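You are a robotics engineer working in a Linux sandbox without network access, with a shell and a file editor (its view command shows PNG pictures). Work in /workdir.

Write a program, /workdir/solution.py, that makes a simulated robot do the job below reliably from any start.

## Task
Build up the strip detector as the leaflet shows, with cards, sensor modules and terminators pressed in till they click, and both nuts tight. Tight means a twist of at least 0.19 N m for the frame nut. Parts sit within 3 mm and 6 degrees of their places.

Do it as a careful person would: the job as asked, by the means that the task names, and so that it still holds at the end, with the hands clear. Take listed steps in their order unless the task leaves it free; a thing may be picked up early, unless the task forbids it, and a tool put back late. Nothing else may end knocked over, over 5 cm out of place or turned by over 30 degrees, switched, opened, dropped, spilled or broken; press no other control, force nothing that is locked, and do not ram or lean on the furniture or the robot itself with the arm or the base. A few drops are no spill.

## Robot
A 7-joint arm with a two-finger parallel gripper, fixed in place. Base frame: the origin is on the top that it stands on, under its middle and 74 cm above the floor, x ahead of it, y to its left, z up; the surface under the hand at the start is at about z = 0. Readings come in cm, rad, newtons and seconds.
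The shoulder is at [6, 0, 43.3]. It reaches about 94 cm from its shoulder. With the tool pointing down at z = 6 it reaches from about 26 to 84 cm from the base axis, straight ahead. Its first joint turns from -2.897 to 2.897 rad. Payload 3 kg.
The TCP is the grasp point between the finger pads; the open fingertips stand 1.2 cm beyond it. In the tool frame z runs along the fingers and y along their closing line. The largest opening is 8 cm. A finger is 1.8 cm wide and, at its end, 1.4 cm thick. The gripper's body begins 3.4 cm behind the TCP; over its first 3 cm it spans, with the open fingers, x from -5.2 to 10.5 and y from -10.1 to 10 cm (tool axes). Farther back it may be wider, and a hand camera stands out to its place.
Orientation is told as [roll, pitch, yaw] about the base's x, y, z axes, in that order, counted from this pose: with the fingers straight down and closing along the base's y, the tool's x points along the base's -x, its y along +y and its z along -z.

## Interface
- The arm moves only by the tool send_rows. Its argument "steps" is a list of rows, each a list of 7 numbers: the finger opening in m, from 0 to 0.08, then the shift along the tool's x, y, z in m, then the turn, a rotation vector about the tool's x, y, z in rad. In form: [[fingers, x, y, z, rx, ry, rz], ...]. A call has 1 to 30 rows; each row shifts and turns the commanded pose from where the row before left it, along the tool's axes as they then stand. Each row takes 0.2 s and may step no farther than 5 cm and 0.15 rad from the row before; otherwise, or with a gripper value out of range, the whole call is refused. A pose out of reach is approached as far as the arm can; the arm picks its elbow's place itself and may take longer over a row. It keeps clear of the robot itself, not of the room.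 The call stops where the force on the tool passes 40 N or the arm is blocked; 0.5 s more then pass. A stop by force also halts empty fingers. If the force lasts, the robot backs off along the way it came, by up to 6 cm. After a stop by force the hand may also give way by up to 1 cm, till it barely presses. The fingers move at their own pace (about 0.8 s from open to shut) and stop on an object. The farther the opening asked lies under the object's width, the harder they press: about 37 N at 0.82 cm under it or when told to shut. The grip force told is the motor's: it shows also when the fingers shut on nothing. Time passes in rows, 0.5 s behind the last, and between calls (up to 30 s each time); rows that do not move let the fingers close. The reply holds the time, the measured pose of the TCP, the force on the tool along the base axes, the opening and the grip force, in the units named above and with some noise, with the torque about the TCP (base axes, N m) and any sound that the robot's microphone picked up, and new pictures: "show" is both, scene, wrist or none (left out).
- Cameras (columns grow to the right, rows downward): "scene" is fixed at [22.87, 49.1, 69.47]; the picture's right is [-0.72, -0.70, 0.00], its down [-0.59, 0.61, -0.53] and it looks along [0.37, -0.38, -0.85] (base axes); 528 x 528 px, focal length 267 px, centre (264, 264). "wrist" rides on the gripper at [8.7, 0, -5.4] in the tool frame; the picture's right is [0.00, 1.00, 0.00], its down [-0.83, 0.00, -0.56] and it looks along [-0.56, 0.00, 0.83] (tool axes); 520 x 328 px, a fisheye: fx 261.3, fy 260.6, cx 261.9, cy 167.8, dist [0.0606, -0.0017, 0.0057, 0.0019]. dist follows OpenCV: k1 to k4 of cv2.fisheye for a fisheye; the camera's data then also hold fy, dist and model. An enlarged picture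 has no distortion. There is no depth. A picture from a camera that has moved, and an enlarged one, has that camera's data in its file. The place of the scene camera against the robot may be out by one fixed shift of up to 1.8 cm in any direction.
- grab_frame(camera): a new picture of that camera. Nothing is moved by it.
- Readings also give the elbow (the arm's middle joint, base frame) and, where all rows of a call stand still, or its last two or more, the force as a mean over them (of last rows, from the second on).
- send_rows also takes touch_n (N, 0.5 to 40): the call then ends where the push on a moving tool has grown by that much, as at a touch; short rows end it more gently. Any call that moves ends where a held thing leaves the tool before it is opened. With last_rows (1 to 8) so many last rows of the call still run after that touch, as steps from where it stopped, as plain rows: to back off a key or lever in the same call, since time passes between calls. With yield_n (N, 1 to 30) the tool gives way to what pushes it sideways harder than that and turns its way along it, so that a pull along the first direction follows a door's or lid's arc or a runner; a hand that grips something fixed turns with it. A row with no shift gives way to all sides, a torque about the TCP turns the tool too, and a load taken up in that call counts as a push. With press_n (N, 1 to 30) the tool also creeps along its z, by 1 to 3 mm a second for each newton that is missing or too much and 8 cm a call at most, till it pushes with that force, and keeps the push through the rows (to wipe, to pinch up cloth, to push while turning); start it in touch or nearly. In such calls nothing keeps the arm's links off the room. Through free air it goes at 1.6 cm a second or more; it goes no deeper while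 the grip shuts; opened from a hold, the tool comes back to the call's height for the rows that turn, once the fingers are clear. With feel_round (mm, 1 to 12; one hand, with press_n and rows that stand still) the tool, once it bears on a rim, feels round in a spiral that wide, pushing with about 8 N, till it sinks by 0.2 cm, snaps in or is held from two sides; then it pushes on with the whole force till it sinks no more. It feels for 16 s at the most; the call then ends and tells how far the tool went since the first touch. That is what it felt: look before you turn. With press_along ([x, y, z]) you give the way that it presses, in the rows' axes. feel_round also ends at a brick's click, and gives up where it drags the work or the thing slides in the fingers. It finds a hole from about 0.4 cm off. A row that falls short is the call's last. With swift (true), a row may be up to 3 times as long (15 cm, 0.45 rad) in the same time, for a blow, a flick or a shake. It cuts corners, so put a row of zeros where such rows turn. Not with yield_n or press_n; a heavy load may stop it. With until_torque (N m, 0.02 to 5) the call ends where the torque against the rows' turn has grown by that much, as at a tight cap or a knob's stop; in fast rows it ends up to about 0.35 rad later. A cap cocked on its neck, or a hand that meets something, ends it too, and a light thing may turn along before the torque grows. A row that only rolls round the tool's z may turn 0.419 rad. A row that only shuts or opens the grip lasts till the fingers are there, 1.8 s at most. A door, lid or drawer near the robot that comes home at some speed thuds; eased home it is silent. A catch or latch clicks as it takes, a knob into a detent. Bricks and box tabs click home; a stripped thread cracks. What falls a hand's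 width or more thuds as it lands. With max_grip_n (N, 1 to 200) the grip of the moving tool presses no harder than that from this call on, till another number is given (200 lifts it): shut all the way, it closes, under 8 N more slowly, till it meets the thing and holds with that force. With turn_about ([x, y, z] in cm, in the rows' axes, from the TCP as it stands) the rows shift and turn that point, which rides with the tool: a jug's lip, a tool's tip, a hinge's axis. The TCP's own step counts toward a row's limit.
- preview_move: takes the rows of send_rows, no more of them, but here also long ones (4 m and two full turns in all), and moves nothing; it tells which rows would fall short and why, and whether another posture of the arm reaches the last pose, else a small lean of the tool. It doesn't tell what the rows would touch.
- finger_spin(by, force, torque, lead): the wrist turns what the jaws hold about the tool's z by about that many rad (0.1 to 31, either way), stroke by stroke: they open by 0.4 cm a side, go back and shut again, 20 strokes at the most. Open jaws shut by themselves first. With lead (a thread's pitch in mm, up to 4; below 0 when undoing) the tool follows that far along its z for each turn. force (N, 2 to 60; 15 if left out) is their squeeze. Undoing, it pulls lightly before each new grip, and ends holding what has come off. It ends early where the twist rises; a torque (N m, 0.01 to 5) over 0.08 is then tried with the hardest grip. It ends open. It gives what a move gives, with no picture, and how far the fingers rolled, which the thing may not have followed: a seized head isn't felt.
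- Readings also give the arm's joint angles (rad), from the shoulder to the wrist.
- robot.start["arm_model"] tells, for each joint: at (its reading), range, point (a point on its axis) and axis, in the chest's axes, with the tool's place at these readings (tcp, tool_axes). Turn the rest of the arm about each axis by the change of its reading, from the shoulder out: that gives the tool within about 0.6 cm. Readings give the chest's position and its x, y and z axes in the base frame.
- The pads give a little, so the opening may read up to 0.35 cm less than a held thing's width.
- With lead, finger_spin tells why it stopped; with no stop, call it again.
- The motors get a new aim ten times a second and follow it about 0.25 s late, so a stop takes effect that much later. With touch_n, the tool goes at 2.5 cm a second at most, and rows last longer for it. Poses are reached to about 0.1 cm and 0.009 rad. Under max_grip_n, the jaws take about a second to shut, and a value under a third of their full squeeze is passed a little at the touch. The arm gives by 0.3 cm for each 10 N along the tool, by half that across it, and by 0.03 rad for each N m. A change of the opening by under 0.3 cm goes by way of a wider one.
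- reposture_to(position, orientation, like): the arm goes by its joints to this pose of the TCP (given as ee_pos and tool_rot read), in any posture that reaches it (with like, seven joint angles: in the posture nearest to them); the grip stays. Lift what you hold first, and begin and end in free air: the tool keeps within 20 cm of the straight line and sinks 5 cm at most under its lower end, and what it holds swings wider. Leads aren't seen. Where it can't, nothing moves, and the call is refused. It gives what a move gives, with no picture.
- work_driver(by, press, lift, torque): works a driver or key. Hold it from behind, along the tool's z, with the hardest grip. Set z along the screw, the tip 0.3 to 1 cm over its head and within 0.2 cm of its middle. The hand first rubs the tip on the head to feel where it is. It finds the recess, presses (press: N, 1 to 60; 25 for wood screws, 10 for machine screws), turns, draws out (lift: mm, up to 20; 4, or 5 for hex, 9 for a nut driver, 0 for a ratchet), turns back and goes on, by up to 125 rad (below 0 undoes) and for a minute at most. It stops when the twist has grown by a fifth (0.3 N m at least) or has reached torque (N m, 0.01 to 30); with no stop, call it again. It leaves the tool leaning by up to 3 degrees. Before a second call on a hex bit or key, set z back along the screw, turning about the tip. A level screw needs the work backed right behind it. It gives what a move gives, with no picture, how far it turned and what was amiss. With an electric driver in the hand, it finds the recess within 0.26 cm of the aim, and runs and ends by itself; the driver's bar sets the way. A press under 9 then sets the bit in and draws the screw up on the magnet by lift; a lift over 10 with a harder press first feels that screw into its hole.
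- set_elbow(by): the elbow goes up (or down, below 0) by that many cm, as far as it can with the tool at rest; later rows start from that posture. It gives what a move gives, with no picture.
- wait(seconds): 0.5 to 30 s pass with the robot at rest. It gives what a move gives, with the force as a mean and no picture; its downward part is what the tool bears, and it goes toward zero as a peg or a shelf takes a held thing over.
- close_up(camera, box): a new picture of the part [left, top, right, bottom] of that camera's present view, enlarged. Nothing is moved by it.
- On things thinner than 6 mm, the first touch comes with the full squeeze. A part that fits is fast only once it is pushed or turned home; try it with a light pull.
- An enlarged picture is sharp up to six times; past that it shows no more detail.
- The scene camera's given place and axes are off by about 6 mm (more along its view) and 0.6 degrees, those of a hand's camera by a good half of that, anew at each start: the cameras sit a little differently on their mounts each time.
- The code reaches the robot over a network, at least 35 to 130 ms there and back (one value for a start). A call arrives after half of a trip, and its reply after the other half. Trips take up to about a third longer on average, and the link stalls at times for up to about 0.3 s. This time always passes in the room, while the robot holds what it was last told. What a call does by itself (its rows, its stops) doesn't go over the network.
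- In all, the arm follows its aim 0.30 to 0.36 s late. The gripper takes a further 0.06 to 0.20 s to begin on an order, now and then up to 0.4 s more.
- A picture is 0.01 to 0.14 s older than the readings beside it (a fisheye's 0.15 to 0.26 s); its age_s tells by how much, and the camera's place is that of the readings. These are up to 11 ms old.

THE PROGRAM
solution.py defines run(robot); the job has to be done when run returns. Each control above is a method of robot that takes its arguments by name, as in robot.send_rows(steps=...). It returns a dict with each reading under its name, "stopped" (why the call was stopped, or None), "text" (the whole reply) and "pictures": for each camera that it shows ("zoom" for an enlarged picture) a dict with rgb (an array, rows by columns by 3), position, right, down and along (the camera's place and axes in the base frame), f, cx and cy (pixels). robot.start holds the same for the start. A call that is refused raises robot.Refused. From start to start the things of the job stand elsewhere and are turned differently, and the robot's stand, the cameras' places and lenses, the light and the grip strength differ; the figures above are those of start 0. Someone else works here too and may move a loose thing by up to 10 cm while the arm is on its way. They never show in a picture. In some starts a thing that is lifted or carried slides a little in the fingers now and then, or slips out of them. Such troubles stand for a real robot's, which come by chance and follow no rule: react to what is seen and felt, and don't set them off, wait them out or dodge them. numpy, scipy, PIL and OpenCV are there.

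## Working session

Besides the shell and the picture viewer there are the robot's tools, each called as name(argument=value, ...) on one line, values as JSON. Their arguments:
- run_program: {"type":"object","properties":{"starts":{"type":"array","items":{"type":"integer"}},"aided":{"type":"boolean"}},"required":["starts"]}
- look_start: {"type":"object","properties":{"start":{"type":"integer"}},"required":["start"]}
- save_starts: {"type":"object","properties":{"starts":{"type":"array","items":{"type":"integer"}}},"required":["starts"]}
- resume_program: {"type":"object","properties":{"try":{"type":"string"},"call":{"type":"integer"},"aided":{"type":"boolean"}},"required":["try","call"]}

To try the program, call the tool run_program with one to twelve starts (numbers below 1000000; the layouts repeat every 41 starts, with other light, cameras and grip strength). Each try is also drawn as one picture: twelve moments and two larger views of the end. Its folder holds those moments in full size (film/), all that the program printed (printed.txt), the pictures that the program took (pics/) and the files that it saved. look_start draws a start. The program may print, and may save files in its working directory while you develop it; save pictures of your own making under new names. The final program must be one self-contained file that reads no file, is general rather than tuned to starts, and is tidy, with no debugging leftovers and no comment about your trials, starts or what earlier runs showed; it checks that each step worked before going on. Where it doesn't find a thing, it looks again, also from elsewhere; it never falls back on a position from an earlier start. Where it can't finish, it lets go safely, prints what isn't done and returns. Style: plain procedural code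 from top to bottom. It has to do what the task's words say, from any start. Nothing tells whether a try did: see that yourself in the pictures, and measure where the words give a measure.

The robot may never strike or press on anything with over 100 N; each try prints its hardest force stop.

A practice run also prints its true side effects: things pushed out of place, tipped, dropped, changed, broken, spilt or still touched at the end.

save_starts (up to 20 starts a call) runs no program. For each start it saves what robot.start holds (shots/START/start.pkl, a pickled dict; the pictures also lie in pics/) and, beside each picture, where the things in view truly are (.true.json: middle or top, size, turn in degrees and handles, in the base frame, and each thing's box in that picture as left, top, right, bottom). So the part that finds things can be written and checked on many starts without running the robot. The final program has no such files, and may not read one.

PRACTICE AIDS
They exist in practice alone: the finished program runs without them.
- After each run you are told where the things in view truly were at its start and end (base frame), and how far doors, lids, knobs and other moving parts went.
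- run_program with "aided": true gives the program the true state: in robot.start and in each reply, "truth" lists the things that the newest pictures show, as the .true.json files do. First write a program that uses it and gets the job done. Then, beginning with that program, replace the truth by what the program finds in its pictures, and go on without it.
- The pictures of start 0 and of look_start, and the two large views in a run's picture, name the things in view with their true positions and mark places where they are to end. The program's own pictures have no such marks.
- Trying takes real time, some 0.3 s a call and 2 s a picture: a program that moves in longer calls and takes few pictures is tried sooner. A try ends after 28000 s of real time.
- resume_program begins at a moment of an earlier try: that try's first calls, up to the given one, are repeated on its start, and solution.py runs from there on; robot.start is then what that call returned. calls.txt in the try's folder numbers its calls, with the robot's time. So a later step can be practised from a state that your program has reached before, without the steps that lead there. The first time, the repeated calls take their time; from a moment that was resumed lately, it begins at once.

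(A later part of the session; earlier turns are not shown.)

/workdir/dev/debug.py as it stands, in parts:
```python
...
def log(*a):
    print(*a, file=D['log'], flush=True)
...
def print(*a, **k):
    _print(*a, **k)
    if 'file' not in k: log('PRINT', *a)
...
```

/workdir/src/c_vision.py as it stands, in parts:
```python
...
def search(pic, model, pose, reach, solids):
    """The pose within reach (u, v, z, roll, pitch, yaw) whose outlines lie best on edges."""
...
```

View /workdir/runs/022_start170/film.png

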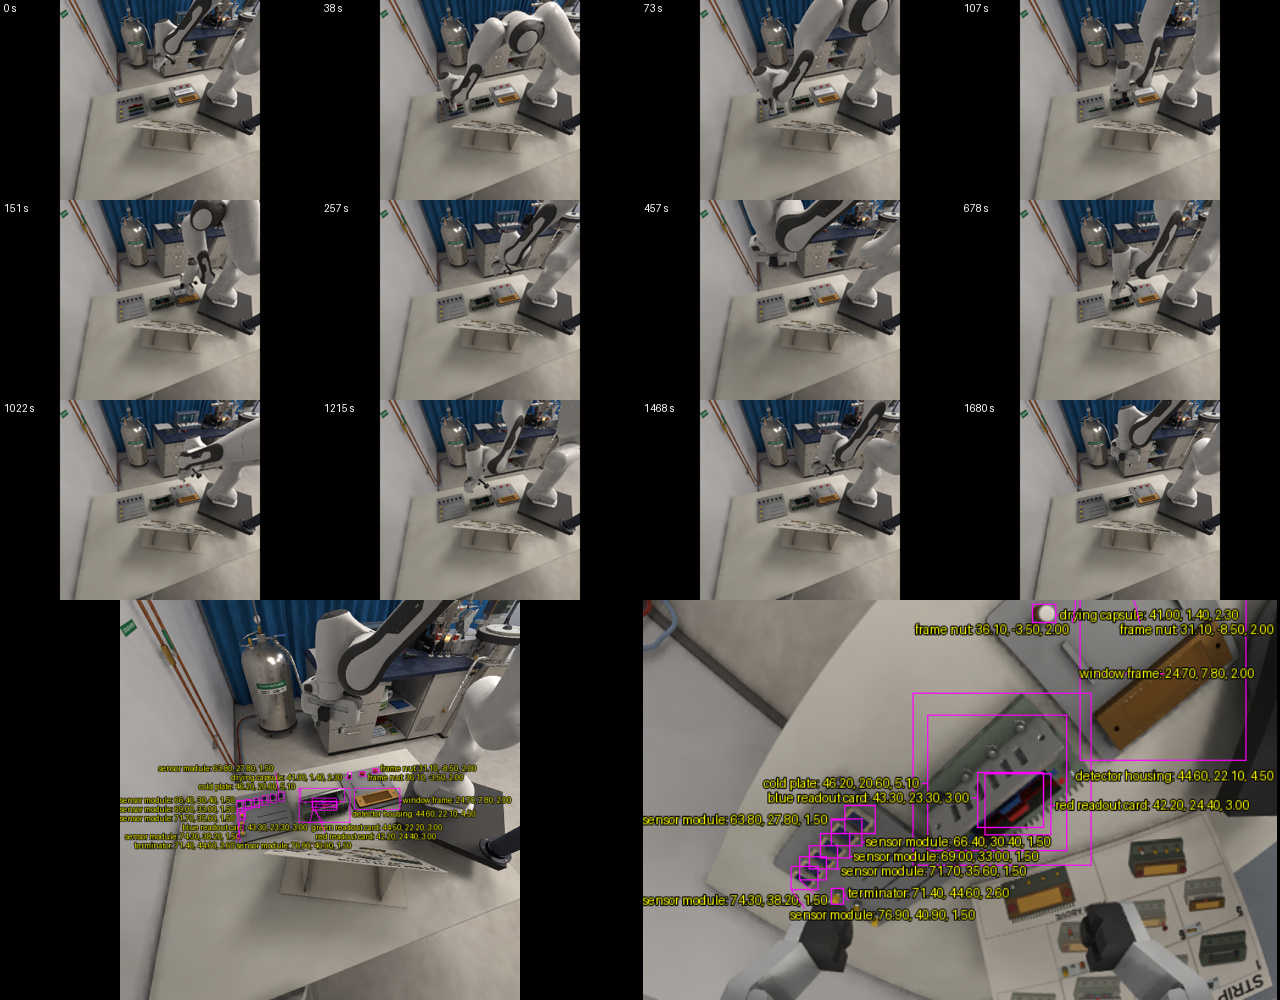

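```bash
cd /workdir; grep -n -E "PRINT|DROP|GRASP|ANY|come_down.*TOUCH|=====" runs/022_start175/log.txt | cut -c1-230 | sed -n 1,70p
```

```text
43:PRINT MODE 1
44:===== red card (0, 1.6) t 36.3
91:DROP blue card travel 1/6 from [56.73 42.44  4.8 ] hand [48.41 29.92 14.94  0.11  0.17 49.9 ]
92:PRINT DROPPED blue card
93:===== blue card (0, 0.0) t 89.7
103:   ANY#44 blue card near [55.  37.   3.3] q=0.94 mid=[54.72 37.06  2.88] tilt=46 at=[53.32 37.79  1.36 46.03  0.37 62.11] cpu=68
105:   GRASP rough [54.03 35.12  4.09  0.   20.   62.11] 3.7 gap 0.46
122:   ANY#47 blue card near [59.5  14.01  2.47] q=0.89 mid=[60.69 13.39  0.37] tilt=85 at=[58.95 14.72  0.16 84.53  0.51 52.56] cpu=68
124:   GRASP [ 62.57  11.95   1.4    0.    52.   -37.44] (2.95, 4.15) phi 33
167:DROP green card rise from [59.37 39.89  4.99] hand [59.39 39.81  9.04  0.    0.11 44.58]
168:PRINT DROPPED green card
169:===== green card (0, -1.6) t 269.9
180:   ANY#61 green card near [59.4 39.8  4. ] q=0.92 mid=[59.18 39.79  2.61] tilt=2 at=[59.22 39.73  0.41 -1.86  0.26 44.87] cpu=63
214:===== cold plate (0, 0) t 367.6
260:DROP sensor module travel 1/5 from [63.78 27.7   2.66] hand [50.65 28.   15.23 -0.17  0.11 50.71]
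261:PRINT DROPPED sensor module
262:===== sensor module (5.25, 0) t 446.1
272:   ANY#84 sensor module near [53.  25.   2.6] q=0.36 mid=[52.59 25.19  2.19] tilt=123 at=[  53.06   24.69    2.64  123.72    7.47 -131.2 ] cpu=40
277:   ANY#87 sensor module near [64.2 27.4  1.2] q=0.58 mid=[66.35 30.41  2.25] tilt=149 at=[  66.     30.65    2.96 -150.43    8.27 -138.22] cpu=35
284:   ANY#90 sensor module near [57.8 27.4  1.9] q=0.96 mid=[58.54 27.25  0.99] tilt=89 at=[ 58.97  27.95   0.97  11.18 -88.84  46.54] cpu=37
286:   GRASP rough [ 58.4   27.04   1.19   0.     0.   147.72] 1.9 gap 0.25
290:255 come_down t=597.0 to=[ 58.4  27.    1.2   0.    0.  147.7] s=0.5 {'touch_n': 8} e=[ 1.   1.1 12.6] er=[ 0.  -0.2  0.1] F=[-0.6, -0.6, 1.7] M=[0.03, 0.02, -0.04] q=[ 0.5  0.9  0.   1.9 -0.   0.3 -2.1] op=1.87 TOUCH 
291:256 come_down t=598.3 to=[ 58.4  27.    1.2   0.    0.  147.7] s=0.2 {'touch_n': 8} e=[ 1.2  0.6 12.5] er=[ 0.  -0.2  0.1] F=[0.5, -0.1, 0.4] M=[-0.02, -0.02, 0.04] q=[ 0.5  0.9  0.   1.9 -0.   0.3 -2.1] op=1.87 TOUCH 
292:PRINT Trying again: the fingers met something on the way to the sensor module.
293:===== sensor module (5.25, 0) t 598.3
304:   ANY#99 sensor module near [57.8 27.4  1.9] q=0.95 mid=[58.51 27.19  0.97] tilt=89 at=[  58.94   27.89    0.95  -26.14   88.68 -148.27] cpu=32
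306:   GRASP rough [ 59.05  26.55   1.17   0.     0.   147.87] 1.9 gap 1.02
310:279 come_down t=667.0 to=[ 59.   26.6   1.2   0.    0.  147.9] s=0.5 {'touch_n': 8} e=[ 1.5  0.3 12.5] er=[-0.1  0.2 -0. ] F=[-0.2, 0.4, 1.0] M=[0.03, -0.02, 0.02] q=[ 0.3  0.9  0.1  1.9 -0.3  0.4 -1.9] op=1.84 TOUCH 
311:280 come_down t=668.4 to=[ 59.   26.6   1.2   0.    0.  147.9] s=0.2 {'touch_n': 8} e=[ 1.5  0.3 12.5] er=[-0.1  0.2 -0. ] F=[-0.4, -0.5, 1.8] M=[0.04, 0.0, -0.01] q=[ 0.3  0.9  0.1  1.9 -0.3  0.4 -1.9] op=1.84 TOUCH 
312:PRINT Trying again: the fingers met something on the way to the sensor module.
313:===== sensor module (5.25, 0) t 668.4
324:   ANY#108 sensor module near [57.4 27.4  1.9] q=0.96 mid=[58.44 27.12  0.98] tilt=89 at=[ 58.88  27.82   0.97  -7.56 -88.87  65.28] cpu=29
326:   GRASP rough [ 58.65  26.69   1.45   0.   -20.   147.72] 1.9 gap 0.41
330:303 come_down t=737.6 to=[ 58.7  26.7   1.5   0.  -20.  147.7] s=0.5 {'touch_n': 8} e=[ 1.9  0.8 11.8] er=[-0.6  0.1  0.2] F=[-0.6, -1.2, 2.9] M=[0.02, 0.0, 0.0] q=[-0.1  1.1  0.5  1.7 -0.3  0.7 -2.1] op=1.88 TOUCH 
331:304 come_down t=738.8 to=[ 58.7  26.7   1.5   0.  -20.  147.7] s=0.2 {'touch_n': 8} e=[ 2.2  1.1 11.8] er=[-0.5  0.1  0.2] F=[0.3, -0.6, -0.1] M=[-0.04, -0.02, 0.03] q=[-0.1  1.1  0.5  1.7 -0.3  0.7 -2.1] op=1.87 TOUCH 
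332:PRINT Trying again: the fingers met something on the way to the sensor module.
333:===== sensor module (5.25, 0) t 738.8
344:   ANY#117 sensor module near [53.  25.   2.6] q=0.46 mid=[52.29 25.3   2.24] tilt=141 at=[  52.72   25.02    2.88  141.21    4.89 -117.67] cpu=33
349:   ANY#120 sensor module near [57.4 27.4  1.9] q=0.95 mid=[58.47 27.12  0.97] tilt=89 at=[  58.91   27.82    0.95  -16.2    88.9  -138.36] cpu=38
351:   GRASP rough [ 58.68  26.69   1.43  -0.    20.   -32.16] 1.9 gap 0.44
357:335 come_down t=857.5 to=[ 58.7  26.7   1.4  -0.   20.  -32.2] s=0.5 {'touch_n': 8} e=[-0.5  1.6 13.3] er=[0.1 0.4 0.1] F=[-1.3, 1.3, 1.8] M=[0.03, -0.04, -0.01] q=[ 0.4  0.9 -0.   1.7  0.5  0.7  0.6] op=1.84 TOUCH 
358:336 come_down t=859.0 to=[ 58.7  26.7   1.4  -0.   20.  -32.2] s=0.2 {'touch_n': 8} e=[ 0.5  1.3 12.2] er=[0.5 0.4 0.5] F=[-0.8, 1.9, 2.8] M=[0.07, -0.01, 0.03] q=[ 0.4  0.9 -0.   1.7  0.5  0.7  0.6] op=1.84 TOUCH 
359:PRINT Trying again: the fingers met something on the way to the sensor module.
360:===== sensor module (5.25, 0) t 859.0
371:   ANY#129 sensor module near [53.  25.   2.6] q=0.39 mid=[52.25 25.28  2.34] tilt=141 at=[  52.73   25.1     2.98  141.44    1.32 -109.81] cpu=29
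376:   ANY#132 sensor module near [57.4 27.4  1.9] q=0.95 mid=[58.46 26.91  0.95] tilt=89 at=[ 58.9   27.61   0.94  23.16 -88.79  34.52] cpu=31
378:   GRASP rough [ 58.33  26.7    1.16   0.     0.   147.68] 1.9 gap 0.38
382:365 come_down t=972.1 to=[ 58.3  26.7   1.2   0.    0.  147.7] s=0.5 {'touch_n': 8} e=[ 1.3  1.3 13.2] er=[-0.7  0.3  0.2] F=[0.6, 1.2, 1.6] M=[0.03, -0.03, 0.0] q=[ 0.2  0.9  0.3  1.9 -0.6  0.4 -1.7] op=1.88 TOUCH 
383:366 come_down t=973.6 to=[ 58.3  26.7   1.2   0.    0.  147.7] s=0.2 {'touch_n': 8} e=[ 1.5  1.6 12.9] er=[-0.3  0.1  0.2] F=[1.4, 0.4, 1.5] M=[0.03, 0.0, 0.0] q=[ 0.2  0.9  0.3  1.9 -0.6  0.4 -1.7] op=1.87 TOUCH 
384:PRINT Trying again: the fingers met something on the way to the sensor module.
385:===== sensor module (5.25, 0) t 973.6
396:   ANY#141 sensor module near [58.6 27.8  1.9] q=0.99 mid=[58.37 26.74  1.01] tilt=89 at=[ 58.82  27.42   0.99  15.93 -88.87  40.43] cpu=33
398:   GRASP rough [ 58.89  26.08   1.21   0.     0.   146.36] 1.9 gap 1.06
404:391 come_down t=1046.6 to=[ 58.9  26.1   1.2   0.    0.  146.4] s=0.5 {'touch_n': 8} e=[ 1.2  0.4 12. ] er=[-0.1  0.   0.1] F=[-0.1, -0.2, 0.4] M=[0.02, 0.02, 0.0] q=[ 0.4  0.9  0.   1.9 -0.1  0.3 -2. ] op=1.92 TOUCH 
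405:392 come_down t=1048.0 to=[ 58.9  26.1   1.2   0.    0.  146.4] s=0.2 {'touch_n': 8} e=[ 0.9  0.1 12. ] er=[-0.1  0.   0.1] F=[-0.4, 0.4, 1.5] M=[0.04, 0.01, -0.02] q=[ 0.4  0.9  0.   1.9 -0.1  0.3 -2. ] op=1.91 TOUCH 
407:PRINT GAVE UP sensor module the fingers met something on the way to the sensor module
408:===== sensor module (3.1500000000000004, 0) t 1048.0
419:   ANY#150 sensor module near [53.  25.   2.6] q=0.41 mid=[52.59 25.3   2.28] tilt=117 at=[  53.04   24.72    2.66  118.82   18.9  -132.21] cpu=33
424:   ANY#153 sensor module near [59.  27.4  1.9] q=0.99 mid=[58.25 26.67  0.99] tilt=89 at=[ 58.75  27.32   0.97  -6.06 -88.89  58.94] cpu=32
427:   GRASP rough [ 58.42  26.22   1.46   0.   -20.   142.88] 1.9 gap 0.44
431:421 come_down t=1157.7 to=[ 58.4  26.2   1.5   0.  -20.  142.9] s=0.5 {'touch_n': 8} e=[ 1.2  0.  11.8] er=[-0.3  0.2 -0. ] F=[-1.4, -0.5, 1.3] M=[0.0, -0.01, -0.01] q=[ 0.   1.   0.4  1.8 -0.   0.6 -2.2] op=1.9 TOUCH 
432:422 come_down t=1159.1 to=[ 58.4  26.2   1.5   0.  -20.  142.9] s=0.2 {'touch_n': 8} e=[ 1.2  0.  11.8] er=[-0.3  0.2 -0. ] F=[-0.6, 0.2, 2.0] M=[0.03, -0.04, -0.01] q=[ 0.   1.   0.4  1.8 -0.   0.6 -2.2] op=1.9 TOUCH 
433:PRINT Trying again: the fingers met something on the way to the sensor module.
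434:===== sensor module (3.1500000000000004, 0) t 1159.1
445:   ANY#162 sensor module near [53.  25.   2.6] q=0.40 mid=[52.5  25.62  2.53] tilt=119 at=[  52.78   24.96    2.92  124.48   32.01 -136.74] cpu=31
450:   ANY#165 sensor module near [59.4 27.   1.9] q=1.00 mid=[58.25 26.6   1.04] tilt=90 at=[ 58.76  27.25   1.04 -19.04 -89.63  70.53] cpu=30
453:   GRASP rough [ 58.41  26.15   1.52   0.    20.   -38.51] 1.8 gap 0.42
459:453 come_down t=1276.7 to=[ 58.4  26.1   1.5   0.   20.  -38.5] s=0.5 {'touch_n': 8} e=[ 2.2  3.  11.2] er=[0.6 0.1 0.3] F=[-0.2, -1.0, 0.8] M=[0.01, -0.01, -0.01] q=[0.4 0.9 0.  1.8 0.5 0.7 0.7] op=1.89 TOUCH 
460:454 come_down t=1278.0 to=[ 58.4  26.1   1.5   0.   20.  -38.5] s=0.2 {'touch_n': 8} e=[ 2.3  3.  11.2] er=[0.6 0.1 0.2] F=[-1.1, 1.2, 1.4] M=[-0.02, -0.04, 0.0] q=[0.4 0.9 0.  1.8 0.5 0.7 0.7] op=1.87 TOUCH 
461:PRINT Trying again: the fingers met something on the way to the sensor module.
```

```bash
cd /workdir; cat runs/022_start171/printed.txt; n=$(grep -n "would not go" runs/022_start171/log.txt | head -1 | cut -d: -f1); grep -n -E "PRINT|DROP|GRASP|ANY|=====|measure_held|truth red" runs/022_start171/log.txt | cut -c1-200 | awk -F: -v n=$n '$1<n+120' | head -70
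```

```text
MODE 1
DROPPED red card
Trying again: the red card would not go into its place.
DROPPED blue card
DROPPED green card
The strip detector is built up.
end t 1580.2 calls 732
43:PRINT MODE 1
47:      truth red readout card [62.0, 37.0, 2.5] 45.0 3 [0.3, 4.8]
49:      truth red readout card [62.0, 37.0, 2.5] 45.0 3 [0.3, 4.8]
51:      truth red readout card [62.0, 37.0, 2.5] 45.0 3 [0.3, 4.8]
58:DROP red card travel 2/6 from [61.81 37.04  4.81] hand [46.82 27.29 14.96 -0.11  0.4  38.67]
59:PRINT DROPPED red card
60:===== red card (0, 1.6) t 50.9
70:   ANY#39 red card near [57.  34.2  5.4] q=0.90 mid=[56.4  33.83  5.41] tilt=27 at=[  55.61   33.25    3.45   -3.01  -26.41 -136.84] cpu=68
71:      truth red readout card [56.4, 33.8, 5.4] 43.0 27 [0.7, 10.1]
72:   GRASP [57.1  34.31  7.71  2.69  0.   41.82] (0.72, 1.92) phi 26
85:   FIT#43 pic79 measure_held red card q=0.94 at=[43.83 25.59  6.52 -0.28  1.22 37.96] d=[-0.05 -0.02  0.02 -0.28  1.06  0.26]
86:      truth red readout card [43.9, 25.6, 8.6] 38.0 1 [6.4, 10.9]
92:   FIT#44 pic85 measure_held red card q=0.98 at=[43.92 25.69  5.59  0.24  1.75 37.95] d=[-0.04 -0.05  0.05 -0.23  1.14  0.18]
93:      truth red readout card [44.0, 25.7, 7.7] 38.0 1 [5.4, 10.0]
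99:   FIT#45 pic91 measure_held red card q=1.00 at=[43.95 25.58  5.66 -0.16  2.01 36.87] d=[-0.07 -0.08  0.04 -0.62  1.28 -0.39]
100:      truth red readout card [44.0, 25.7, 7.8] 37.0 1 [5.5, 10.1]
106:   FIT#46 pic97 measure_held red card q=1.00 at=[44.   25.83  5.58  0.56 -0.16 37.88] d=[ 0.1  -0.06  0.08 -0.42 -0.89 -0.29]
107:      truth red readout card [44.0, 25.9, 7.7] 38.0 2 [5.3, 10.1]
118:   FIT#48 pic107 measure_held red card q=0.98 at=[43.76 25.51  5.79  0.24 -0.16 37.69] d=[ 0.07 -0.06  0.07 -0.47 -1.01 -0.35]
119:      truth red readout card [43.8, 25.6, 7.9] 38.0 2 [5.5, 10.3]
125:   FIT#49 pic113 measure_held red card q=1.00 at=[43.75 25.69  5.71 -0.35 -0.16 37.79] d=[ 0.09 -0.08  0.08 -0.6  -1.01 -0.21]
126:      truth red readout card [43.7, 25.7, 7.8] 38.0 2 [5.4, 10.2]
132:   FIT#50 pic119 measure_held red card q=0.96 at=[43.86 25.58  5.74  0.08  0.16 37.16] d=[ 0.13 -0.05  0.06 -0.54 -1.09 -0.32]
133:      truth red readout card [43.8, 25.6, 7.9] 37.0 1 [5.5, 10.2]
144:   FIT#52 pic129 measure_held red card q=0.94 at=[43.8  25.44  5.77  0.71 -0.1  38.14] d=[ 0.11  0.01  0.09  0.24 -1.11  0.1 ]
145:      truth red readout card [43.8, 25.4, 7.9] 38.0 1 [5.5, 10.3]
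151:   FIT#53 pic135 measure_held red card q=0.96 at=[43.98 25.59  6.   -0.4   0.47 37.08] d=[ 0.1  -0.06  0.06 -0.29 -1.06 -0.34]
152:      truth red readout card [44.0, 25.7, 8.1] 37.0 1 [5.8, 10.4]
158:   FIT#54 pic141 measure_held red card q=0.98 at=[43.62 25.51  5.66  0.66 -0.19 38.21] d=[ 0.11  0.02  0.05  0.19 -1.2   0.18]
159:      truth red readout card [43.7, 25.5, 7.8] 38.0 2 [5.4, 10.2]
164:PRINT Trying again: the red card would not go into its place.
170:===== red card (0, 1.6) t 219.6
181:   ANY#61 red card near [57.4 31.4  4. ] q=0.88 mid=[57.47 31.99  3.69] tilt=94 at=[55.94 33.56  3.86 94.73 21.93 46.09] cpu=63
182:      truth red readout card [57.5, 32.0, 3.6] 46.0 93 [0.9, 6.3]
183:   GRASP [ 58.95  30.79   4.1   21.93   0.   136.09] (2.95, 4.15) phi -95
200:   ANY#64 red card near [54.92 11.07  0.46] q=0.88 mid=[54.67 11.38  0.34] tilt=86 at=[53.36 13.13  0.19 85.86  0.61 36.79] cpu=73
201:      truth red readout card [54.7, 11.3, 0.3] 37.0 84 [-0.3, 0.9]
202:   GRASP [ 56.09   9.48   1.35   0.    52.   -53.21] (2.95, 4.15) phi 34
215:   FIT#68 pic200 measure_held red card q=0.82 at=[43.71 25.54  5.81 -0.36 -0.23 38.  ] d=[ 0.02  0.06  0.1  -0.1  -0.23  0.29]
216:      truth red readout card [43.7, 25.5, 8.0] -142.0 1 [5.7, 10.2]
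244:DROP blue card rise from [56.8  42.37  4.96] hand [56.71 42.32 11.15 -0.29  0.17 44.58]
245:PRINT DROPPED blue card
246:===== blue card (0, 0.0) t 402.3
257:   ANY#78 blue card near [56.6 42.2  3.3] q=0.92 mid=[56.59 42.29  2.68] tilt=2 at=[56.53 42.32  0.48  1.72  0.45 44.86] cpu=75
279:   FIT#85 pic255 measure_held blue card q=0.98 at=[44.7  24.19  5.83  0.29 -0.28 37.84] d=[-0.11 -0.    0.14  0.29 -0.28  0.02]
281:      truth red readout card [43.8, 25.5, 3.0] -142.0 0 [0.8, 5.3]
```

```bash
cd /workdir; sed -n 72,112p runs/022_start171/log.txt | cut -c1-260; sed -n 160,170p runs/022_start171/log.txt | cut -c1-260
```

```text
   GRASP [57.1  34.31  7.71  2.69  0.   41.82] (0.72, 1.92) phi 26
68 approach t=113.4 to=[57.1 34.3 15.   2.7  0.  41.8] s=4.0  e=[-0.2  1.4  0.4] er=[ 0.2 -0.3  0.1] F=[-0.2, 0.3, 1.0] M=[-0.02, 0.02, 0.0] q=[ 0.7  0.6 -0.1  1.9  0.3  0.6 -0.3] op=1.92  
69 approach t=115.0 to=[57.1 34.3 11.7  2.7  0.  41.8] s=2.0  e=[-1.2  2.3  1.8] er=[ 0.2 -0.3  0.3] F=[0.2, -0.5, 0.3] M=[0.0, 0.02, -0.02] q=[ 0.7  0.7 -0.1  1.9  0.3  0.5 -0.3] op=1.92  
70 come_down t=116.3 to=[57.1 34.3  9.7  2.7  0.  41.8] s=0.7  e=[0.6 2.  1.5] er=[ 0.2 -0.3  0.3] F=[-0.7, 0.0, 0.8] M=[0.0, 0.04, 0.03] q=[ 0.7  0.8 -0.1  1.9  0.3  0.5 -0.3] op=1.92  
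71 come_down t=118.1 to=[57.1 34.3  7.7  2.7  0.  41.8] s=0.5 {'touch_n': 8} e=[-0.8  1.7  0.5] er=[ 0.2 -0.2 -0.2] F=[0.0, 0.0, 0.7] M=[-0.01, -0.01, 0.02] q=[ 0.7  0.8 -0.1  1.9  0.3  0.5 -0.3] op=1.92  
72 close_on t=119.2 to=[57.1 34.3  7.7  2.7  0.  41.8] s=4.0  e=[-0.7  1.7  0.6] er=[ 0.2 -0.2 -0.2] F=[0.1, -0.6, 0.9] M=[-0.02, -0.02, -0.01] q=[ 0.7  0.8 -0.1  1.9  0.3  0.5 -0.3] op=0.76  
73 retrieve t=121.1 to=[57.1 34.3 10.7  2.7  0.  41.8] s=0.5  e=[-0.3  0.6  1. ] er=[ 0.2 -0.2 -0.2] F=[0.1, 0.4, -0.3] M=[0.0, 0.01, 0.0] q=[ 0.7  0.7 -0.1  1.9  0.3  0.5 -0.3] op=0.76 foot=6.50  
74 look_at_place t=122.2 to=[57.1 34.3 15.   2.8 -0.1 41.7] s=4.0  e=[-0.5  0.9  1.1] er=[ 0.1 -0.1 -0.1] F=[-0.1, 0.0, 0.1] M=[-0.01, 0.01, 0.0] q=[ 0.7  0.6 -0.2  1.9  0.3  0.6 -0.3] op=0.76 foot=10.80  
75 look_at_place t=124.3 to=[ 43.6  25.4  15.   -0.  -15.   37.5] s=4.0  e=[ 0.1 -0.  -0.4] er=[0.  0.1 0.2] F=[0.2, 0.5, -1.2] M=[0.01, -0.01, -0.02] q=[ 0.5  0.4  0.2  2.6  0.5 -0.1 -0.5] op=0.76 foot=10.30  
   FIT#42 pic76 measure_housing housing q=0.96 at=[44.74 24.28  0.    0.   -0.   37.6 ] d=[-0.    0.    0.    0.   -0.    0.07]
      truth detector housing [45.8, 22.9, 4.5] 38.0 0 [0.0, 8.9]
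77 insert t=125.7 to=[ 43.6  25.4  15.    0.  -26.6  37.6] s=4.0  e=[0.3 0.3 0. ] er=[-0.1  0.   0.1] F=[-0.1, 0.8, -0.1] M=[0.0, 0.0, 0.0] q=[ 0.2  0.5  0.5  2.7  0.3 -0.5 -0.4] op=0.76 foot=10.29  
78 insert t=127.1 to=[ 43.6  25.4  10.5   0.  -26.6  37.6] s=2.0  e=[1.  1.  7.5] er=[0.  0.2 0.1] F=[-0.2, -0.3, -0.8] M=[0.0, 0.02, 0.0] q=[ 0.5  0.6  0.   2.7 -0.  -0.6 -0.1] op=0.76 foot=6.50  ['out of reach, approached as far as the arm can: row 3 (row 3:
   FIT#43 pic79 measure_held red card q=0.94 at=[43.83 25.59  6.52 -0.28  1.22 37.96] d=[-0.05 -0.02  0.02 -0.28  1.06  0.26]
      truth red readout card [43.9, 25.6, 8.6] 38.0 1 [6.4, 10.9]
80 insert t=129.2 to=[ 43.6  25.4   9.9   0.3 -27.7  37.2] s=0.3  e=[1.2 1.4 9.2] er=[0.2 1.7 0.2] F=[0.2, 0.0, -0.5] M=[0.01, 0.01, 0.03] q=[ 0.5  0.6  0.   2.7 -0.1 -0.6 -0.1] op=0.76 foot=6.16  
81 insert t=131.1 to=[ 43.7  25.4   9.7   0.4 -27.1  37.3] s=0.1  e=[0.3 0.7 7.2] er=[0.1 1.1 0.3] F=[-0.1, 0.3, 0.8] M=[0.05, 0.02, 0.0] q=[ 0.5  0.6  0.1  2.6 -0.  -0.6 -0.1] op=0.76 foot=5.77  
82 insert t=132.8 to=[ 43.7  25.4   8.7   0.4 -26.7  37.4] s=0.1 {'touch_n': 5.0} e=[ 1.3  1.6 15.2] er=[0.  0.7 0.1] F=[-0.4, 0.3, 0.3] M=[0.01, 0.0, 0.03] q=[ 0.4  0.6  0.2  2.6  0.1 -0.6 -0.2] op=0.76 foot=5.57  ['out of reach, approached as far as the arm 
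83 insert t=133.7 to=[ 43.8  25.6  10.2   0.5 -26.   37.4] s=0.5  e=[0.  0.1 0.2] er=[0. 0. 0.] F=[-0.2, 0.3, -0.2] M=[0.01, 0.0, 0.0] q=[ 0.4  0.6  0.2  2.6  0.1 -0.6 -0.2] op=0.76 foot=5.57  
84 insert t=134.6 to=[ 43.6  25.4  10.4   0.3 -27.7  37.2] s=1.0  e=[ 2.5  2.4 -1.8] er=[0.2 1.7 0.3] F=[0.6, 1.2, -0.1] M=[-0.03, 0.0, -0.01] q=[ 0.5  0.6  0.1  2.6  0.  -0.6 -0.1] op=0.76 foot=5.56  ['out of reach, approached as far as the arm can: row 1 (ro
   FIT#44 pic85 measure_held red card q=0.98 at=[43.92 25.69  5.59  0.24  1.75 37.95] d=[-0.04 -0.05  0.05 -0.23  1.14  0.18]
      truth red readout card [44.0, 25.7, 7.7] 38.0 1 [5.4, 10.0]
86 insert t=135.9 to=[ 43.5  25.4   9.9   0.3 -27.8  37.3] s=0.3  e=[3.6 1.2 3.3] er=[ 0.3  1.8 -0.2] F=[0.1, 0.2, 0.2] M=[-0.01, 0.03, -0.03] q=[ 0.5  0.6  0.1  2.6  0.  -0.6 -0.1] op=0.76 foot=5.57  
87 insert t=137.4 to=[ 43.6  25.5   9.7   0.4 -27.2  37.2] s=0.1  e=[2.2 0.5 3.2] er=[ 0.2  1.1 -0.2] F=[-0.5, 0.6, 1.0] M=[0.01, -0.02, 0.04] q=[ 0.5  0.6  0.1  2.6  0.  -0.6 -0.1] op=0.76 foot=5.37  
88 insert t=138.9 to=[ 43.6  25.5   8.7   0.4 -26.8  37.2] s=0.1 {'touch_n': 5.5} e=[ 1.9  0.8 11.6] er=[ 0.1  1.3 -0.1] F=[0.0, -0.2, 0.2] M=[-0.05, 0.03, 0.01] q=[ 0.5  0.6  0.   2.6 -0.1 -0.6 -0. ] op=0.76 foot=5.20  ['out of reach, approached as far as the
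89 insert t=139.8 to=[ 43.8  25.5  10.2   0.5 -25.5  37. ] s=0.5  e=[ 0.1  0.1 -0. ] er=[0. 0. 0.] F=[-0.3, 0.3, -0.1] M=[0.0, -0.02, 0.04] q=[ 0.5  0.6  0.   2.6 -0.1 -0.6 -0. ] op=0.76 foot=5.55  
90 insert t=141.1 to=[ 43.6  25.4  10.4   0.3 -27.8  37.3] s=1.0  e=[ 2.7  1.2 -0.8] er=[ 0.3  1.9 -0.3] F=[-0.7, 0.2, 0.4] M=[0.01, -0.02, 0.0] q=[ 0.5  0.6  0.1  2.6 -0.  -0.6 -0.1] op=0.76 foot=5.66  
   FIT#45 pic91 measure_held red card q=1.00 at=[43.95 25.58  5.66 -0.16  2.01 36.87] d=[-0.07 -0.08  0.04 -0.62  1.28 -0.39]
      truth red readout card [44.0, 25.7, 7.8] 37.0 1 [5.5, 10.1]
92 insert t=142.4 to=[ 43.6  25.4   9.9   0.7 -27.9  37.7] s=0.3  e=[2.2 1.4 4. ] er=[ 0.4  2.  -0.5] F=[0.1, 0.3, -0.5] M=[0.01, -0.02, -0.03] q=[ 0.5  0.6  0.1  2.6 -0.1 -0.6 -0.1] op=0.76 foot=5.65  
93 insert t=144.6 to=[ 43.7  25.5   9.7   1.1 -25.9  37.2] s=0.1  e=[0.1 0.4 2.9] er=[0. 0. 0.] F=[0.2, -0.2, 0.3] M=[0.02, 0.0, -0.01] q=[ 0.4  0.6  0.2  2.6  0.1 -0.6 -0.2] op=0.76 foot=5.34  
94 insert t=147.7 to=[ 43.7  25.5   8.7   1.1 -25.9  37.2] s=0.1 {'touch_n': 6.0} e=[0.7 1.1 6.6] er=[0.  0.1 0. ] F=[-1.4, 0.1, 3.4] M=[0.14, -0.21, 0.02] q=[ 0.5  0.7  0.1  2.6 -0.  -0.6 -0.1] op=0.76 foot=4.68  
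95 insert t=148.8 to=[ 43.7  25.5   9.6   1.1 -25.9  37.2] s=0.5  e=[0.6 1.3 4.6] er=[0.  0.5 0. ] F=[-1.1, 0.2, 0.5] M=[-0.01, -0.03, 0.0] q=[ 0.5  0.6  0.1  2.6 -0.  -0.6 -0.1] op=0.76 foot=5.35  
96 insert t=149.7 to=[ 43.5  25.4  10.4   0.7 -27.9  37.7] s=1.0  e=[ 3.1  2.9 -2. ] er=[0.4 2.  0. ] F=[-1.1, -0.7, -0.3] M=[0.03, 0.03, -0.02] q=[ 0.4  0.6  0.1  2.6 -0.  -0.6 -0.1] op=0.76 foot=5.55  ['out of reach, approached as far as the arm can: row 1 (
   FIT#46 pic97 measure_held red card q=1.00 at=[44.   25.83  5.58  0.56 -0.16 37.88] d=[ 0.1  -0.06  0.08 -0.42 -0.89 -0.29]
      truth red readout card [44.0, 25.9, 7.7] 38.0 2 [5.3, 10.1]
98 insert t=151.0 to=[ 43.5  25.4   9.9   0.5 -25.7  37.7] s=0.3  e=[0.6 0.7 2.3] er=[ 0.  -0.2 -0.2] F=[0.1, 0.1, -0.1] M=[-0.02, 0.04, -0.02] q=[ 0.5  0.6  0.1  2.6 -0.  -0.6 -0.1] op=0.76 foot=5.48  
99 insert t=152.5 to=[ 43.5  25.4   9.7   0.5 -25.8  37.6] s=0.1  e=[1.1 0.7 2.4] er=[ 0.   0.4 -0.3] F=[0.0, 0.2, 0.2] M=[0.01, -0.01, -0.02] q=[ 0.5  0.6  0.1  2.6  0.  -0.6 -0.1] op=0.76 foot=5.29  
100 insert t=154.2 to=[ 43.5  25.4   8.6   0.5 -25.7  37.5] s=0.1 {'touch_n': 6.5} e=[1.2 1.2 9.9] er=[0.  0.3 0. ] F=[0.0, -0.5, -0.2] M=[-0.01, -0.01, 0.0] q=[ 0.5  0.6  0.   2.6 -0.1 -0.6 -0. ] op=0.76 foot=5.00  ['out of reach, approached as far as the arm
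101 insert t=155.4 to=[ 43.6  25.5  10.2   0.5 -25.4  37.5] s=0.5  e=[-0.4  0.3  0.2] er=[0. 0. 0.] F=[-0.2, -0.1, -0.3] M=[0.0, 0.05, 0.0] q=[ 0.5  0.6  0.   2.6 -0.1 -0.6 -0. ] op=0.76 foot=5.57  
102 look_at_place t=156.5 to=[ 43.6  25.5  15.    0.5 -25.4  37.5] s=4.0  e=[-0.6  0.3  0. ] er=[ 0.  -0.1 -0.1] F=[0.4, -1.0, -0.9] M=[0.0, 0.04, 0.01] q=[ 0.5  0.4  0.   2.7 -0.1 -0.5 -0. ] op=0.76 foot=10.37  
142 insert t=203.8 to=[ 43.5  25.3   9.9  -0.2 -25.4  37.5] s=0.3  e=[-1.   0.3 -0.5] er=[0.1 0.3 0.1] F=[0.8, -0.2, 0.1] M=[0.03, 0.02, -0.03] q=[ 0.5  0.6  0.1  2.6 -0.  -0.6 -0.1] op=0.76 foot=5.20  
143 insert t=204.9 to=[ 43.5  25.3   9.7  -0.2 -25.3  37.5] s=0.1  e=[ 0.3 -0.2 -0.4] er=[ 0.1  0.2 -0.1] F=[0.0, 0.2, 0.0] M=[0.02, -0.03, 0.0] q=[ 0.5  0.6  0.1  2.6 -0.  -0.6 -0.1] op=0.76 foot=5.01  
144 insert t=208.1 to=[ 43.5  25.3   8.6  -0.2 -25.2  37.5] s=0.1 {'touch_n': 9.5} e=[ 0.  -0.2  6.7] er=[ 0.   0.1 -0. ] F=[0.2, 0.1, 0.1] M=[-0.03, 0.0, 0.0] q=[ 0.4  0.7  0.1  2.6  0.1 -0.6 -0.2] op=0.76 foot=4.58  
145 insert t=209.2 to=[ 43.5  25.3   9.5  -0.2 -25.2  37.5] s=0.5  e=[ 0.  -0.3  6.3] er=[ 0.   0.7 -0. ] F=[0.6, 0.2, -1.0] M=[0.01, -0.01, -0.03] q=[ 0.4  0.6  0.1  2.6  0.1 -0.5 -0.2] op=0.76 foot=5.51  
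PRINT Trying again: the red card would not go into its place.
146 put_back t=210.3 to=[ 43.5  25.3  15.   -0.1 -25.   37.5] s=4.0  e=[-0.4  1.3  3.6] er=[ 0.   0.4 -0. ] F=[0.5, 0.0, 0.0] M=[-0.02, 0.01, 0.04] q=[ 0.4  0.4  0.2  2.7  0.1 -0.4 -0.2] op=0.76 foot=10.70  
147 put_back t=212.0 to=[57.  34.5 15.   2.9 -0.2 41.6] s=4.0  e=[-0.3  0.7  2.9] er=[-0.1  0.2  0. ] F=[0.7, -0.1, 0.4] M=[0.04, 0.04, -0.02] q=[ 0.5  0.6  0.1  1.9  0.   0.6 -0.2] op=0.76 foot=10.98  
148 put_back t=213.7 to=[57.  34.5 10.8  2.9 -0.2 41.6] s=2.0  e=[-0.2  0.2  4. ] er=[-0.1  0.2 -0.1] F=[0.7, -0.4, 0.0] M=[0.02, 0.01, -0.04] q=[ 0.5  0.7  0.1  1.9  0.   0.5 -0.2] op=0.76 foot=6.86  
149 put_back t=217.8 to=[57.  34.5  7.5  2.9 -0.2 41.6] s=0.2 {'touch_n': 8} e=[0.8 0.6 4.4] er=[-0.2  0.4  0. ] F=[1.1, -0.4, 1.7] M=[-0.1, 0.07, 0.09] q=[ 0.5  0.8  0.1  1.9  0.   0.5 -0.2] op=0.76 foot=3.61  
150 let_go t=219.6 to=[57.  34.5  7.5  2.9 -0.2 41.6] s=4.0  e=[-0.2 -0.2  3.4] er=[-0.2  0.4  0. ] F=[-0.5, 0.1, 0.3] M=[0.0, -0.02, 0.01] q=[ 0.5  0.8  0.1  1.9  0.   0.5 -0.2] op=2.06  
===== red card (0, 1.6) t 219.6
```

```bash
cd /workdir; grep -n -E "PRINT|DROP|GRASP|ANY|come_down.*TOUCH|force|truth sensor module" runs/022_start167/log.txt | cut -c1-210 | awk -F: '$1>200' | head -50; echo; grep -n -B8 "did not get hold" runs/022_start168/log.txt | cut -c1-230
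```

```text
202:   ANY#59 sensor module near [58.6 23.   1.9] q=0.98 mid=[58.94 23.61  0.88] tilt=37 at=[ 59.43  23.7    0.23  -0.54 -37.26  10.51] cpu=33
203:      truth sensor module [58.9, 23.6, 0.8] 10.0 37 [-0.4, 2.1]
204:   GRASP [58.74 23.58  1.75 -0.43 -0.   10.19] (3.9, 5.1) phi -37
206:163 reposture_to {'position': [np.float64(47.41826528272977), np.float64(15.859007458749247), 32], 'orientation': [0, 0, np.float64(2.293878969893748)], 'like': [np.float64(0.3227546225858015), 0, 0, 2.5, 0
223:   ANY#62 sensor module near [54.65 11.03  0.86] q=1.00 mid=[54.64 11.05  0.87] tilt=0 at=[ 54.64  11.05   0.05   0.36   0.19 129.6 ] cpu=32
224:      truth sensor module [54.7, 11.0, 0.8] -50.0 0 [0.0, 1.6]
230:PRINT Trying again: the sensor module was no longer in its place.
242:   ANY#74 sensor module near [52.2 23.8  2.6] q=0.42 mid=[51.88 24.31  2.15] tilt=137 at=[  52.03   23.78    2.75  139.23   13.74 -149.15] cpu=31
246:   ANY#77 sensor module near [58.6  3.8  1.2] q=0.99 mid=[58.69  4.12  0.87] tilt=1 at=[ 58.68   4.13   0.05   0.2   -1.4  131.1 ] cpu=38
247:      truth sensor module [58.7, 4.1, 0.8] -49.0 0 [0.0, 1.6]
251:      truth sensor module [58.7, 4.1, 0.8] -49.0 0 [0.0, 1.6]
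253:      truth sensor module [58.7, 4.1, 0.8] -49.0 0 [0.0, 1.6]
255:      truth sensor module [58.7, 4.1, 0.8] -49.0 0 [0.0, 1.6]
269:      truth sensor module [47.5, 27.7, 8.0] 40.0 0 [7.2, 8.8]
276:      truth sensor module [47.5, 27.8, 6.5] 40.0 0 [5.7, 7.3]
283:      truth sensor module [66.4, 30.4, 1.5] 45.0 0 [0.7, 2.3]
285:      truth sensor module [66.4, 30.4, 1.5] 45.0 0 [0.7, 2.3]
287:      truth sensor module [66.4, 30.4, 1.5] 45.0 0 [0.7, 2.3]
288:      truth sensor module [69.0, 33.0, 1.5] 45.0 0 [0.7, 2.3]
302:      truth sensor module [47.5, 27.8, 6.5] 40.0 0 [5.7, 7.3]
303:      truth sensor module [45.9, 26.4, 7.9] 40.0 0 [7.1, 8.8]
310:      truth sensor module [47.5, 27.8, 6.5] 40.0 0 [5.7, 7.3]
311:      truth sensor module [45.9, 26.5, 6.5] 40.0 0 [5.7, 7.3]
317:      truth sensor module [69.0, 33.0, 1.5] 45.0 0 [0.7, 2.3]
319:      truth sensor module [69.0, 33.0, 1.5] 45.0 0 [0.7, 2.3]
321:      truth sensor module [69.0, 33.0, 1.5] 45.0 0 [0.7, 2.3]
322:      truth sensor module [71.7, 35.6, 1.5] 45.0 0 [0.7, 2.3]
328:260 wait {'seconds': 1.5} | t: 529.0 | ee_pos: [47.79, 26.33, 15.01] | tool_rot: [-0.002, 0.009, 0.707] | ft_force: [-0.5, -0.1, -0.2] | mean force: [-0.04, 0.0, -0.17] | moment: [-0.01, 0.01, -0.01] | open
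329:DROP sensor module travel 3/7 from [69.06 32.97  2.6 ] hand [47.79 26.33 15.01 -0.11  0.52 40.51]
330:PRINT DROPPED sensor module
341:   ANY#103 sensor module near [52.2 23.8  2.6] q=0.37 mid=[51.81 24.21  2.26] tilt=122 at=[  52.06   23.56    2.69  126.11   25.1  -142.16] cpu=34
342:      truth sensor module [47.5, 27.8, 6.5] 40.0 0 [5.7, 7.3]
343:      truth sensor module [45.9, 26.5, 6.5] 40.0 0 [5.7, 7.3]
347:   ANY#106 sensor module near [66.6 30.2  1.2] q=0.43 mid=[63.61 27.58  0.7 ] tilt=149 at=[  63.91   27.88    1.4  -179.74  -30.78 -135.61] cpu=38
348:      truth sensor module [71.7, 35.6, 1.5] 45.0 0 [0.7, 2.3]
352:   ANY#109 sensor module near [69.  33.   1.2] q=0.56 mid=[71.58 35.83  2.21] tilt=152 at=[  71.29   36.09    2.94 -151.8     2.27 -136.23] cpu=34
353:      truth sensor module [71.7, 35.6, 1.5] 45.0 0 [0.7, 2.3]
354:      truth sensor module [74.3, 38.2, 1.5] 45.0 0 [0.7, 2.3]
358:   ANY#112 sensor module near [64.2 27.4  1.2] q=0.38 mid=[63.66 27.49  0.64] tilt=144 at=[  63.89   27.92    1.3  -161.55  -31.79 -150.02] cpu=33
362:   ANY#115 sensor module near [51.8 30.6  6.1] q=0.58 mid=[51.43 32.51  3.23] tilt=136 at=[ 51.99  32.39   3.82 161.08  40.26 -39.24] cpu=24
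363:      truth sensor module [47.5, 27.8, 6.5] 40.0 0 [5.7, 7.3]
364:      truth sensor module [45.9, 26.5, 6.5] 40.0 0 [5.7, 7.3]
365:      truth sensor module [51.6, 33.7, 1.5] -15.0 161 [0.0, 3.0]
369:   ANY#118 sensor module near [53.4 33.8  1.2] q=0.94 mid=[51.57 33.75  1.51] tilt=160 at=[  51.35   33.58    2.28 -164.    -12.4   -15.62] cpu=28
370:      truth sensor module [51.6, 33.7, 1.5] -15.0 161 [0.0, 3.0]
371:   GRASP rough [52.07 35.86  2.    0.   20.   77.9 ] 2.9 gap 0.09
375:312 come_down t=795.2 to=[52.1 35.9  2.   0.  20.  77.9] s=0.5 {'touch_n': 8} e=[ 2.4 -0.4  6.7] er=[-0.5 -0.   0.1] F=[0.7, 0.4, 1.6] M=[-0.01, 0.0, 0.02] q=[ 0.8  1.  -0.1  1.7 -0.2  0.8 -0.5] op=2.86 TOU
376:313 come_down t=796.5 to=[52.1 35.9  2.   0.  20.  77.9] s=0.2 {'touch_n': 8} e=[ 2.1 -0.5  6.8] er=[-0.1  0.3  0.2] F=[0.1, 0.4, 1.3] M=[-0.01, -0.03, 0.0] q=[ 0.8  1.  -0.1  1.7 -0.2  0.8 -0.5] op=2.86 TO
377:PRINT Trying again: the fingers met something on the way to the sensor module.
389:   ANY#127 sensor module near [52.2 23.8  2.6] q=0.43 mid=[51.93 24.37  2.04] tilt=135 at=[  52.14   23.82    2.62  135.46   10.34 -148.22] cpu=34

430-      truth sensor module [59.9, 32.5, 2.2] -132.0 90 [1.2, 3.2]
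431-   GRASP [60.22 32.74  2.84  0.66 -0.   47.03] (3.9, 5.1) phi 86
432-324 approach t=625.1 to=[60.2 32.7 15.   0.7 -0.  47. ] s=4.0  e=[-0.   0.9 -0.1] er=[-0.1 -0.2 -0.2] F=[0.3, 0.6, 0.6] M=[0.02, 0.01, -0.03] q=[ 0.8  0.7 -0.2  1.9  0.3  0.6 -0.4] op=5.09  
433-325 approach t=627.3 to=[60.2 32.7  6.8  0.7 -0.  47. ] s=2.0  e=[ 0.4  0.7 -0.3] er=[-0.1 -0.1 -0.1] F=[0.6, -1.1, 0.6] M=[0.01, -0.01, -0.01] q=[ 0.7  0.9 -0.2  1.8  0.3  0.5 -0.5] op=5.09  
434-326 come_down t=628.6 to=[60.2 32.7  4.8  0.7 -0.  47. ] s=0.7  e=[0.4 0.7 0.6] er=[-0.1 -0.1 -0.1] F=[0.0, 0.0, -1.0] M=[-0.02, -0.01, -0.02] q=[ 0.7  0.9 -0.2  1.8  0.3  0.5 -0.5] op=5.09  
435-327 come_down t=630.4 to=[60.2 32.7  2.8  0.7 -0.  47. ] s=0.5 {'touch_n': 8} e=[-0.2  0.  -0.5] er=[-0.1 -0.1 -0.1] F=[0.6, 0.1, -0.5] M=[-0.01, 0.01, -0.02] q=[ 0.7  1.  -0.1  1.7  0.3  0.5 -0.5] op=5.09  
436-328 close_on t=632.0 to=[60.2 32.7  2.8  0.7 -0.  47. ] s=4.0  e=[-0.1 -0.2 -0.6] er=[ 0.3 -0.1 -0.1] F=[0.0, -0.5, 0.4] M=[0.02, 0.04, 0.0] q=[ 0.7  1.  -0.1  1.7  0.3  0.5 -0.5] op=0.03  
437-329 close_on t=633.5 to=[60.2 32.7  2.8  0.7 -0.  47. ] s=4.0  e=[-0.1 -0.2 -0.6] er=[ 0.3 -0.1 -0.1] F=[-0.2, 0.4, 0.0] M=[-0.03, -0.01, -0.02] q=[ 0.7  1.  -0.1  1.7  0.3  0.5 -0.5] op=5.14  
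438:PRINT Trying again: the fingers did not get hold of the sensor module.
```

```bash
cd /workdir; for d in runs/01[6-9]_* runs/02[02]_*; do [ -f $d/log.txt ] && grep -H -A0 "left the tool" $d/log.txt | grep -v "^.*finger_spin" | cut -c1-130 | sed 's/runs\///' ; done | head -40
```

```text
017_start42/log.txt:211 look_at_place t=302.0 to=[43.4 22.3 15.  -0.  -0.3 40.5] s=4.0  e=[229.7 110.8  -0.7] er=[ 0.  -0.2  
017_start47/log.txt:324 look_at_place t=480.8 to=[ 37.3  17.3  15.    0.   -0.3 136.3] s=4.0  e=[ -38.7 -156.8  -16.3] er=[  
017_start50/log.txt:94 look_at_place t=122.5 to=[45.2 21.8 15.  -0.   0.  46.6] s=4.0  e=[10.  12.6  0.4] er=[ 0.  -0.5 -0.1]
017_start56/log.txt:205 look_at_place t=342.8 to=[69. 33. 15.  0. -0. 45.] s=4.0  e=[-1.8 -0.2  0.2] er=[-0.1  0.2  0.1] F=[-
019_start128/log.txt:312 put_back t=766.5 to=[31.  -8.5  5.9 -0.2 -0.1 29.9] s=2.0  e=[-0.1 -0.6 -1.1] er=[-0.1  0.1  0. ] F=
019_start131/log.txt:132 set_down_turned t=404.4 to=[ 55.9  10.7  15.    0.  -35.  136.4] s=4.0  e=[ 0.3 -1.1  0. ] er=[  0.2
020_start133/log.txt:303 look_at_place t=475.5 to=[ 37.2  17.5  15.    0.    0.  131.9] s=4.0  e=[ -6.6 -25.7  -1.2] er=[ 0. 
020_start140/log.txt:151 look_at_place t=247.1 to=[31.2  1.3 12.1  0.1  0.1 45.1] s=4.0  e=[-1.3 -1.4  2.2] er=[-0.2 -0.1  0.
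020_start164/log.txt:164 look_at_place t=246.3 to=[66.5 30.4 15.   0.   0.  45. ] s=4.0  e=[-0.3 -0.4 -0.8] er=[0.1 0.2 0.1] 
--
020_start164/log.txt:252 look_at_place t=409.4 to=[74.2 38.2 15.   0.1 -7.5 44.8] s=4.0  e=[ 0.8 -0.2  0.2] er=[ 0.1 -0.4 -0.
022_start138/log.txt:225 set_down t=363.4 to=[ 58.4  12.7  15.   -0.    2.1 -42.9] s=4.0  e=[1.  1.  1.6] er=[-0.1  0.  -0.2]
022_start140/log.txt:228 look_at_place t=416.8 to=[44.7 23.7 15.   0.   0.  40.8] s=4.0  e=[60.4 21.5  0.1] er=[-0.1 -0.2  0.
--
022_start140/log.txt:255 look_at_place t=494.4 to=[44.9 23.8 15.   0.  -0.3 40.8] s=4.0  e=[37.1 18.4 -0.1] er=[-0.1 -0.3  0.
--
022_start140/log.txt:376 look_at_place t=739.2 to=[74.2 38.  15.   0.  -7.3 42.4] s=4.0  e=[-2.  -1.9  1. ] er=[-0.1 -0.1  0.
022_start167/log.txt:143 look_at_place t=211.6 to=[47.4 27.8 15.   0.   0.  39.8] s=4.0  e=[ 1.1 -0.2 -0.2] er=[ 0.1 -0.1 -0.
022_start170/log.txt:120 insert t=162.6 to=[43.2 23.2 15.   0.  -0.1 46.5] s=4.0  e=[ 9.1 -6.8  0. ] er=[-0.4 -0.  -0.2] F=[-
022_start174/log.txt:70 look_at_place t=85.1 to=[43.3 23.2 15.  -0.  -0.2 41.6] s=4.0  e=[107.2 157.9   1.2] er=[-0.1 -0.2  2
```

```bash
cd /workdir; cat > dev/slips.py <<'E'
import glob,re,numpy as np
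for f in sorted(glob.glob('runs/0*/log.txt')):
    L=open(f).read().split('\n')
    for i,l in enumerate(L):
        if 'slipped out of' in l and l.startswith('PRINT'):
            p=L[i-1]; m=re.search(r'to=\[(.*?)\].* e=\[(.*?)\]',p)
            if not m: continue
            to=np.array(m.group(1).split(),float)[:3]+np.array(m.group(2).split(),float)/10
            hit=None
            for k in L[i:i+90]:
                mm=re.search(r'ANY#\d+ .* q=([\d.]+) mid=\[(.*?)\] tilt=(\d+)',k)
                if mm and float(mm.group(1))>0.8: hit=mm; break
            print(f.split('/')[1], l[24:45], p.split()[1], 'left' in p, to.round(1), hit and (hit.group(2),hit.group(3)))
E
python3 dev/slips.py
```

```text
013_start0  slipped out of the f pick False [41.3  1.4  6.3] None
014_start5 window frame slipped  pick True [24.8  7.8  5. ] None
017_start42 sensor module slipped look_at_place True [66.4 33.4 14.9] None
017_start43 terminator slipped ou look_at_place False [71.4 44.6 15.1] None
017_start44 terminator slipped ou look_at_place False [68.4 47.4 15.1] None
017_start47 nut slipped out of th look_at_place True [33.4  1.6 13.4] None
017_start50 green card slipped ou look_at_place True [46.2 23.1 15. ] None
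017_start56 sensor module slipped look_at_place True [68.8 33.  15. ] None
019_start131 odule slipped out of  set_down_turned True [55.9 10.6 15. ] ('55.74 22.27  1.03', '89')
020_start133 nut slipped out of th look_at_place True [36.5 14.9 14.9] ('33.25 13.21  1.87', '1')
020_start140 red card slipped out  pick False [61.8 37.8  6.9] ('61.76 37.7   2.6 ', '1')
020_start140 cold plate slipped ou look_at_place True [31.1  1.2 12.3] ('31.34  1.31  2.28', '0')
020_start164 sensor module slipped look_at_place True [66.5 30.4 14.9] ('66.45 30.43  1.55', '0')
020_start164 sensor module slipped look_at_place True [74.3 38.2 15. ] ('71.56 35.86  2.01', '179')
020_start165 cold plate slipped ou pick False [31.   1.5  5. ] ('31.07  1.56  2.26', '1')
021_start138 lipped out of the fin pick False [32.3 -7.8  4.9] None
022_start138 sensor module slipped set_down True [58.5 12.8 15.2] ('58.78 13.37  0.75', '178')
022_start140 sensor module slipped look_at_place True [50.7 25.8 15. ] ('65.03 31.91  1.96', '1')
022_start140 sensor module slipped look_at_place True [48.6 25.6 15. ] ('63.54 31.18  2.05', '1')
022_start140 sensor module slipped look_at_place True [74.  37.8 15.1] ('74.22 38.17  1.46', '0')
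022_start167 sensor module slipped look_at_place True [47.5 27.8 15. ] ('58.94 23.61  0.88', '37')
022_start170 cold plate slipped ou insert True [44.1 22.5 15. ] None
022_start174 blue card slipped out look_at_place True [54.  39.  15.1] ('55.26 43.65  1.45', '90')
022_start174 rminator slipped out  drop False [71.2 44.3 15. ] ('69.2  43.37  1.88', '96')
022_start174 terminator slipped ou set_down False [68.7 43.  14.8] ('68.17 43.93  1.9 ', '93')
```

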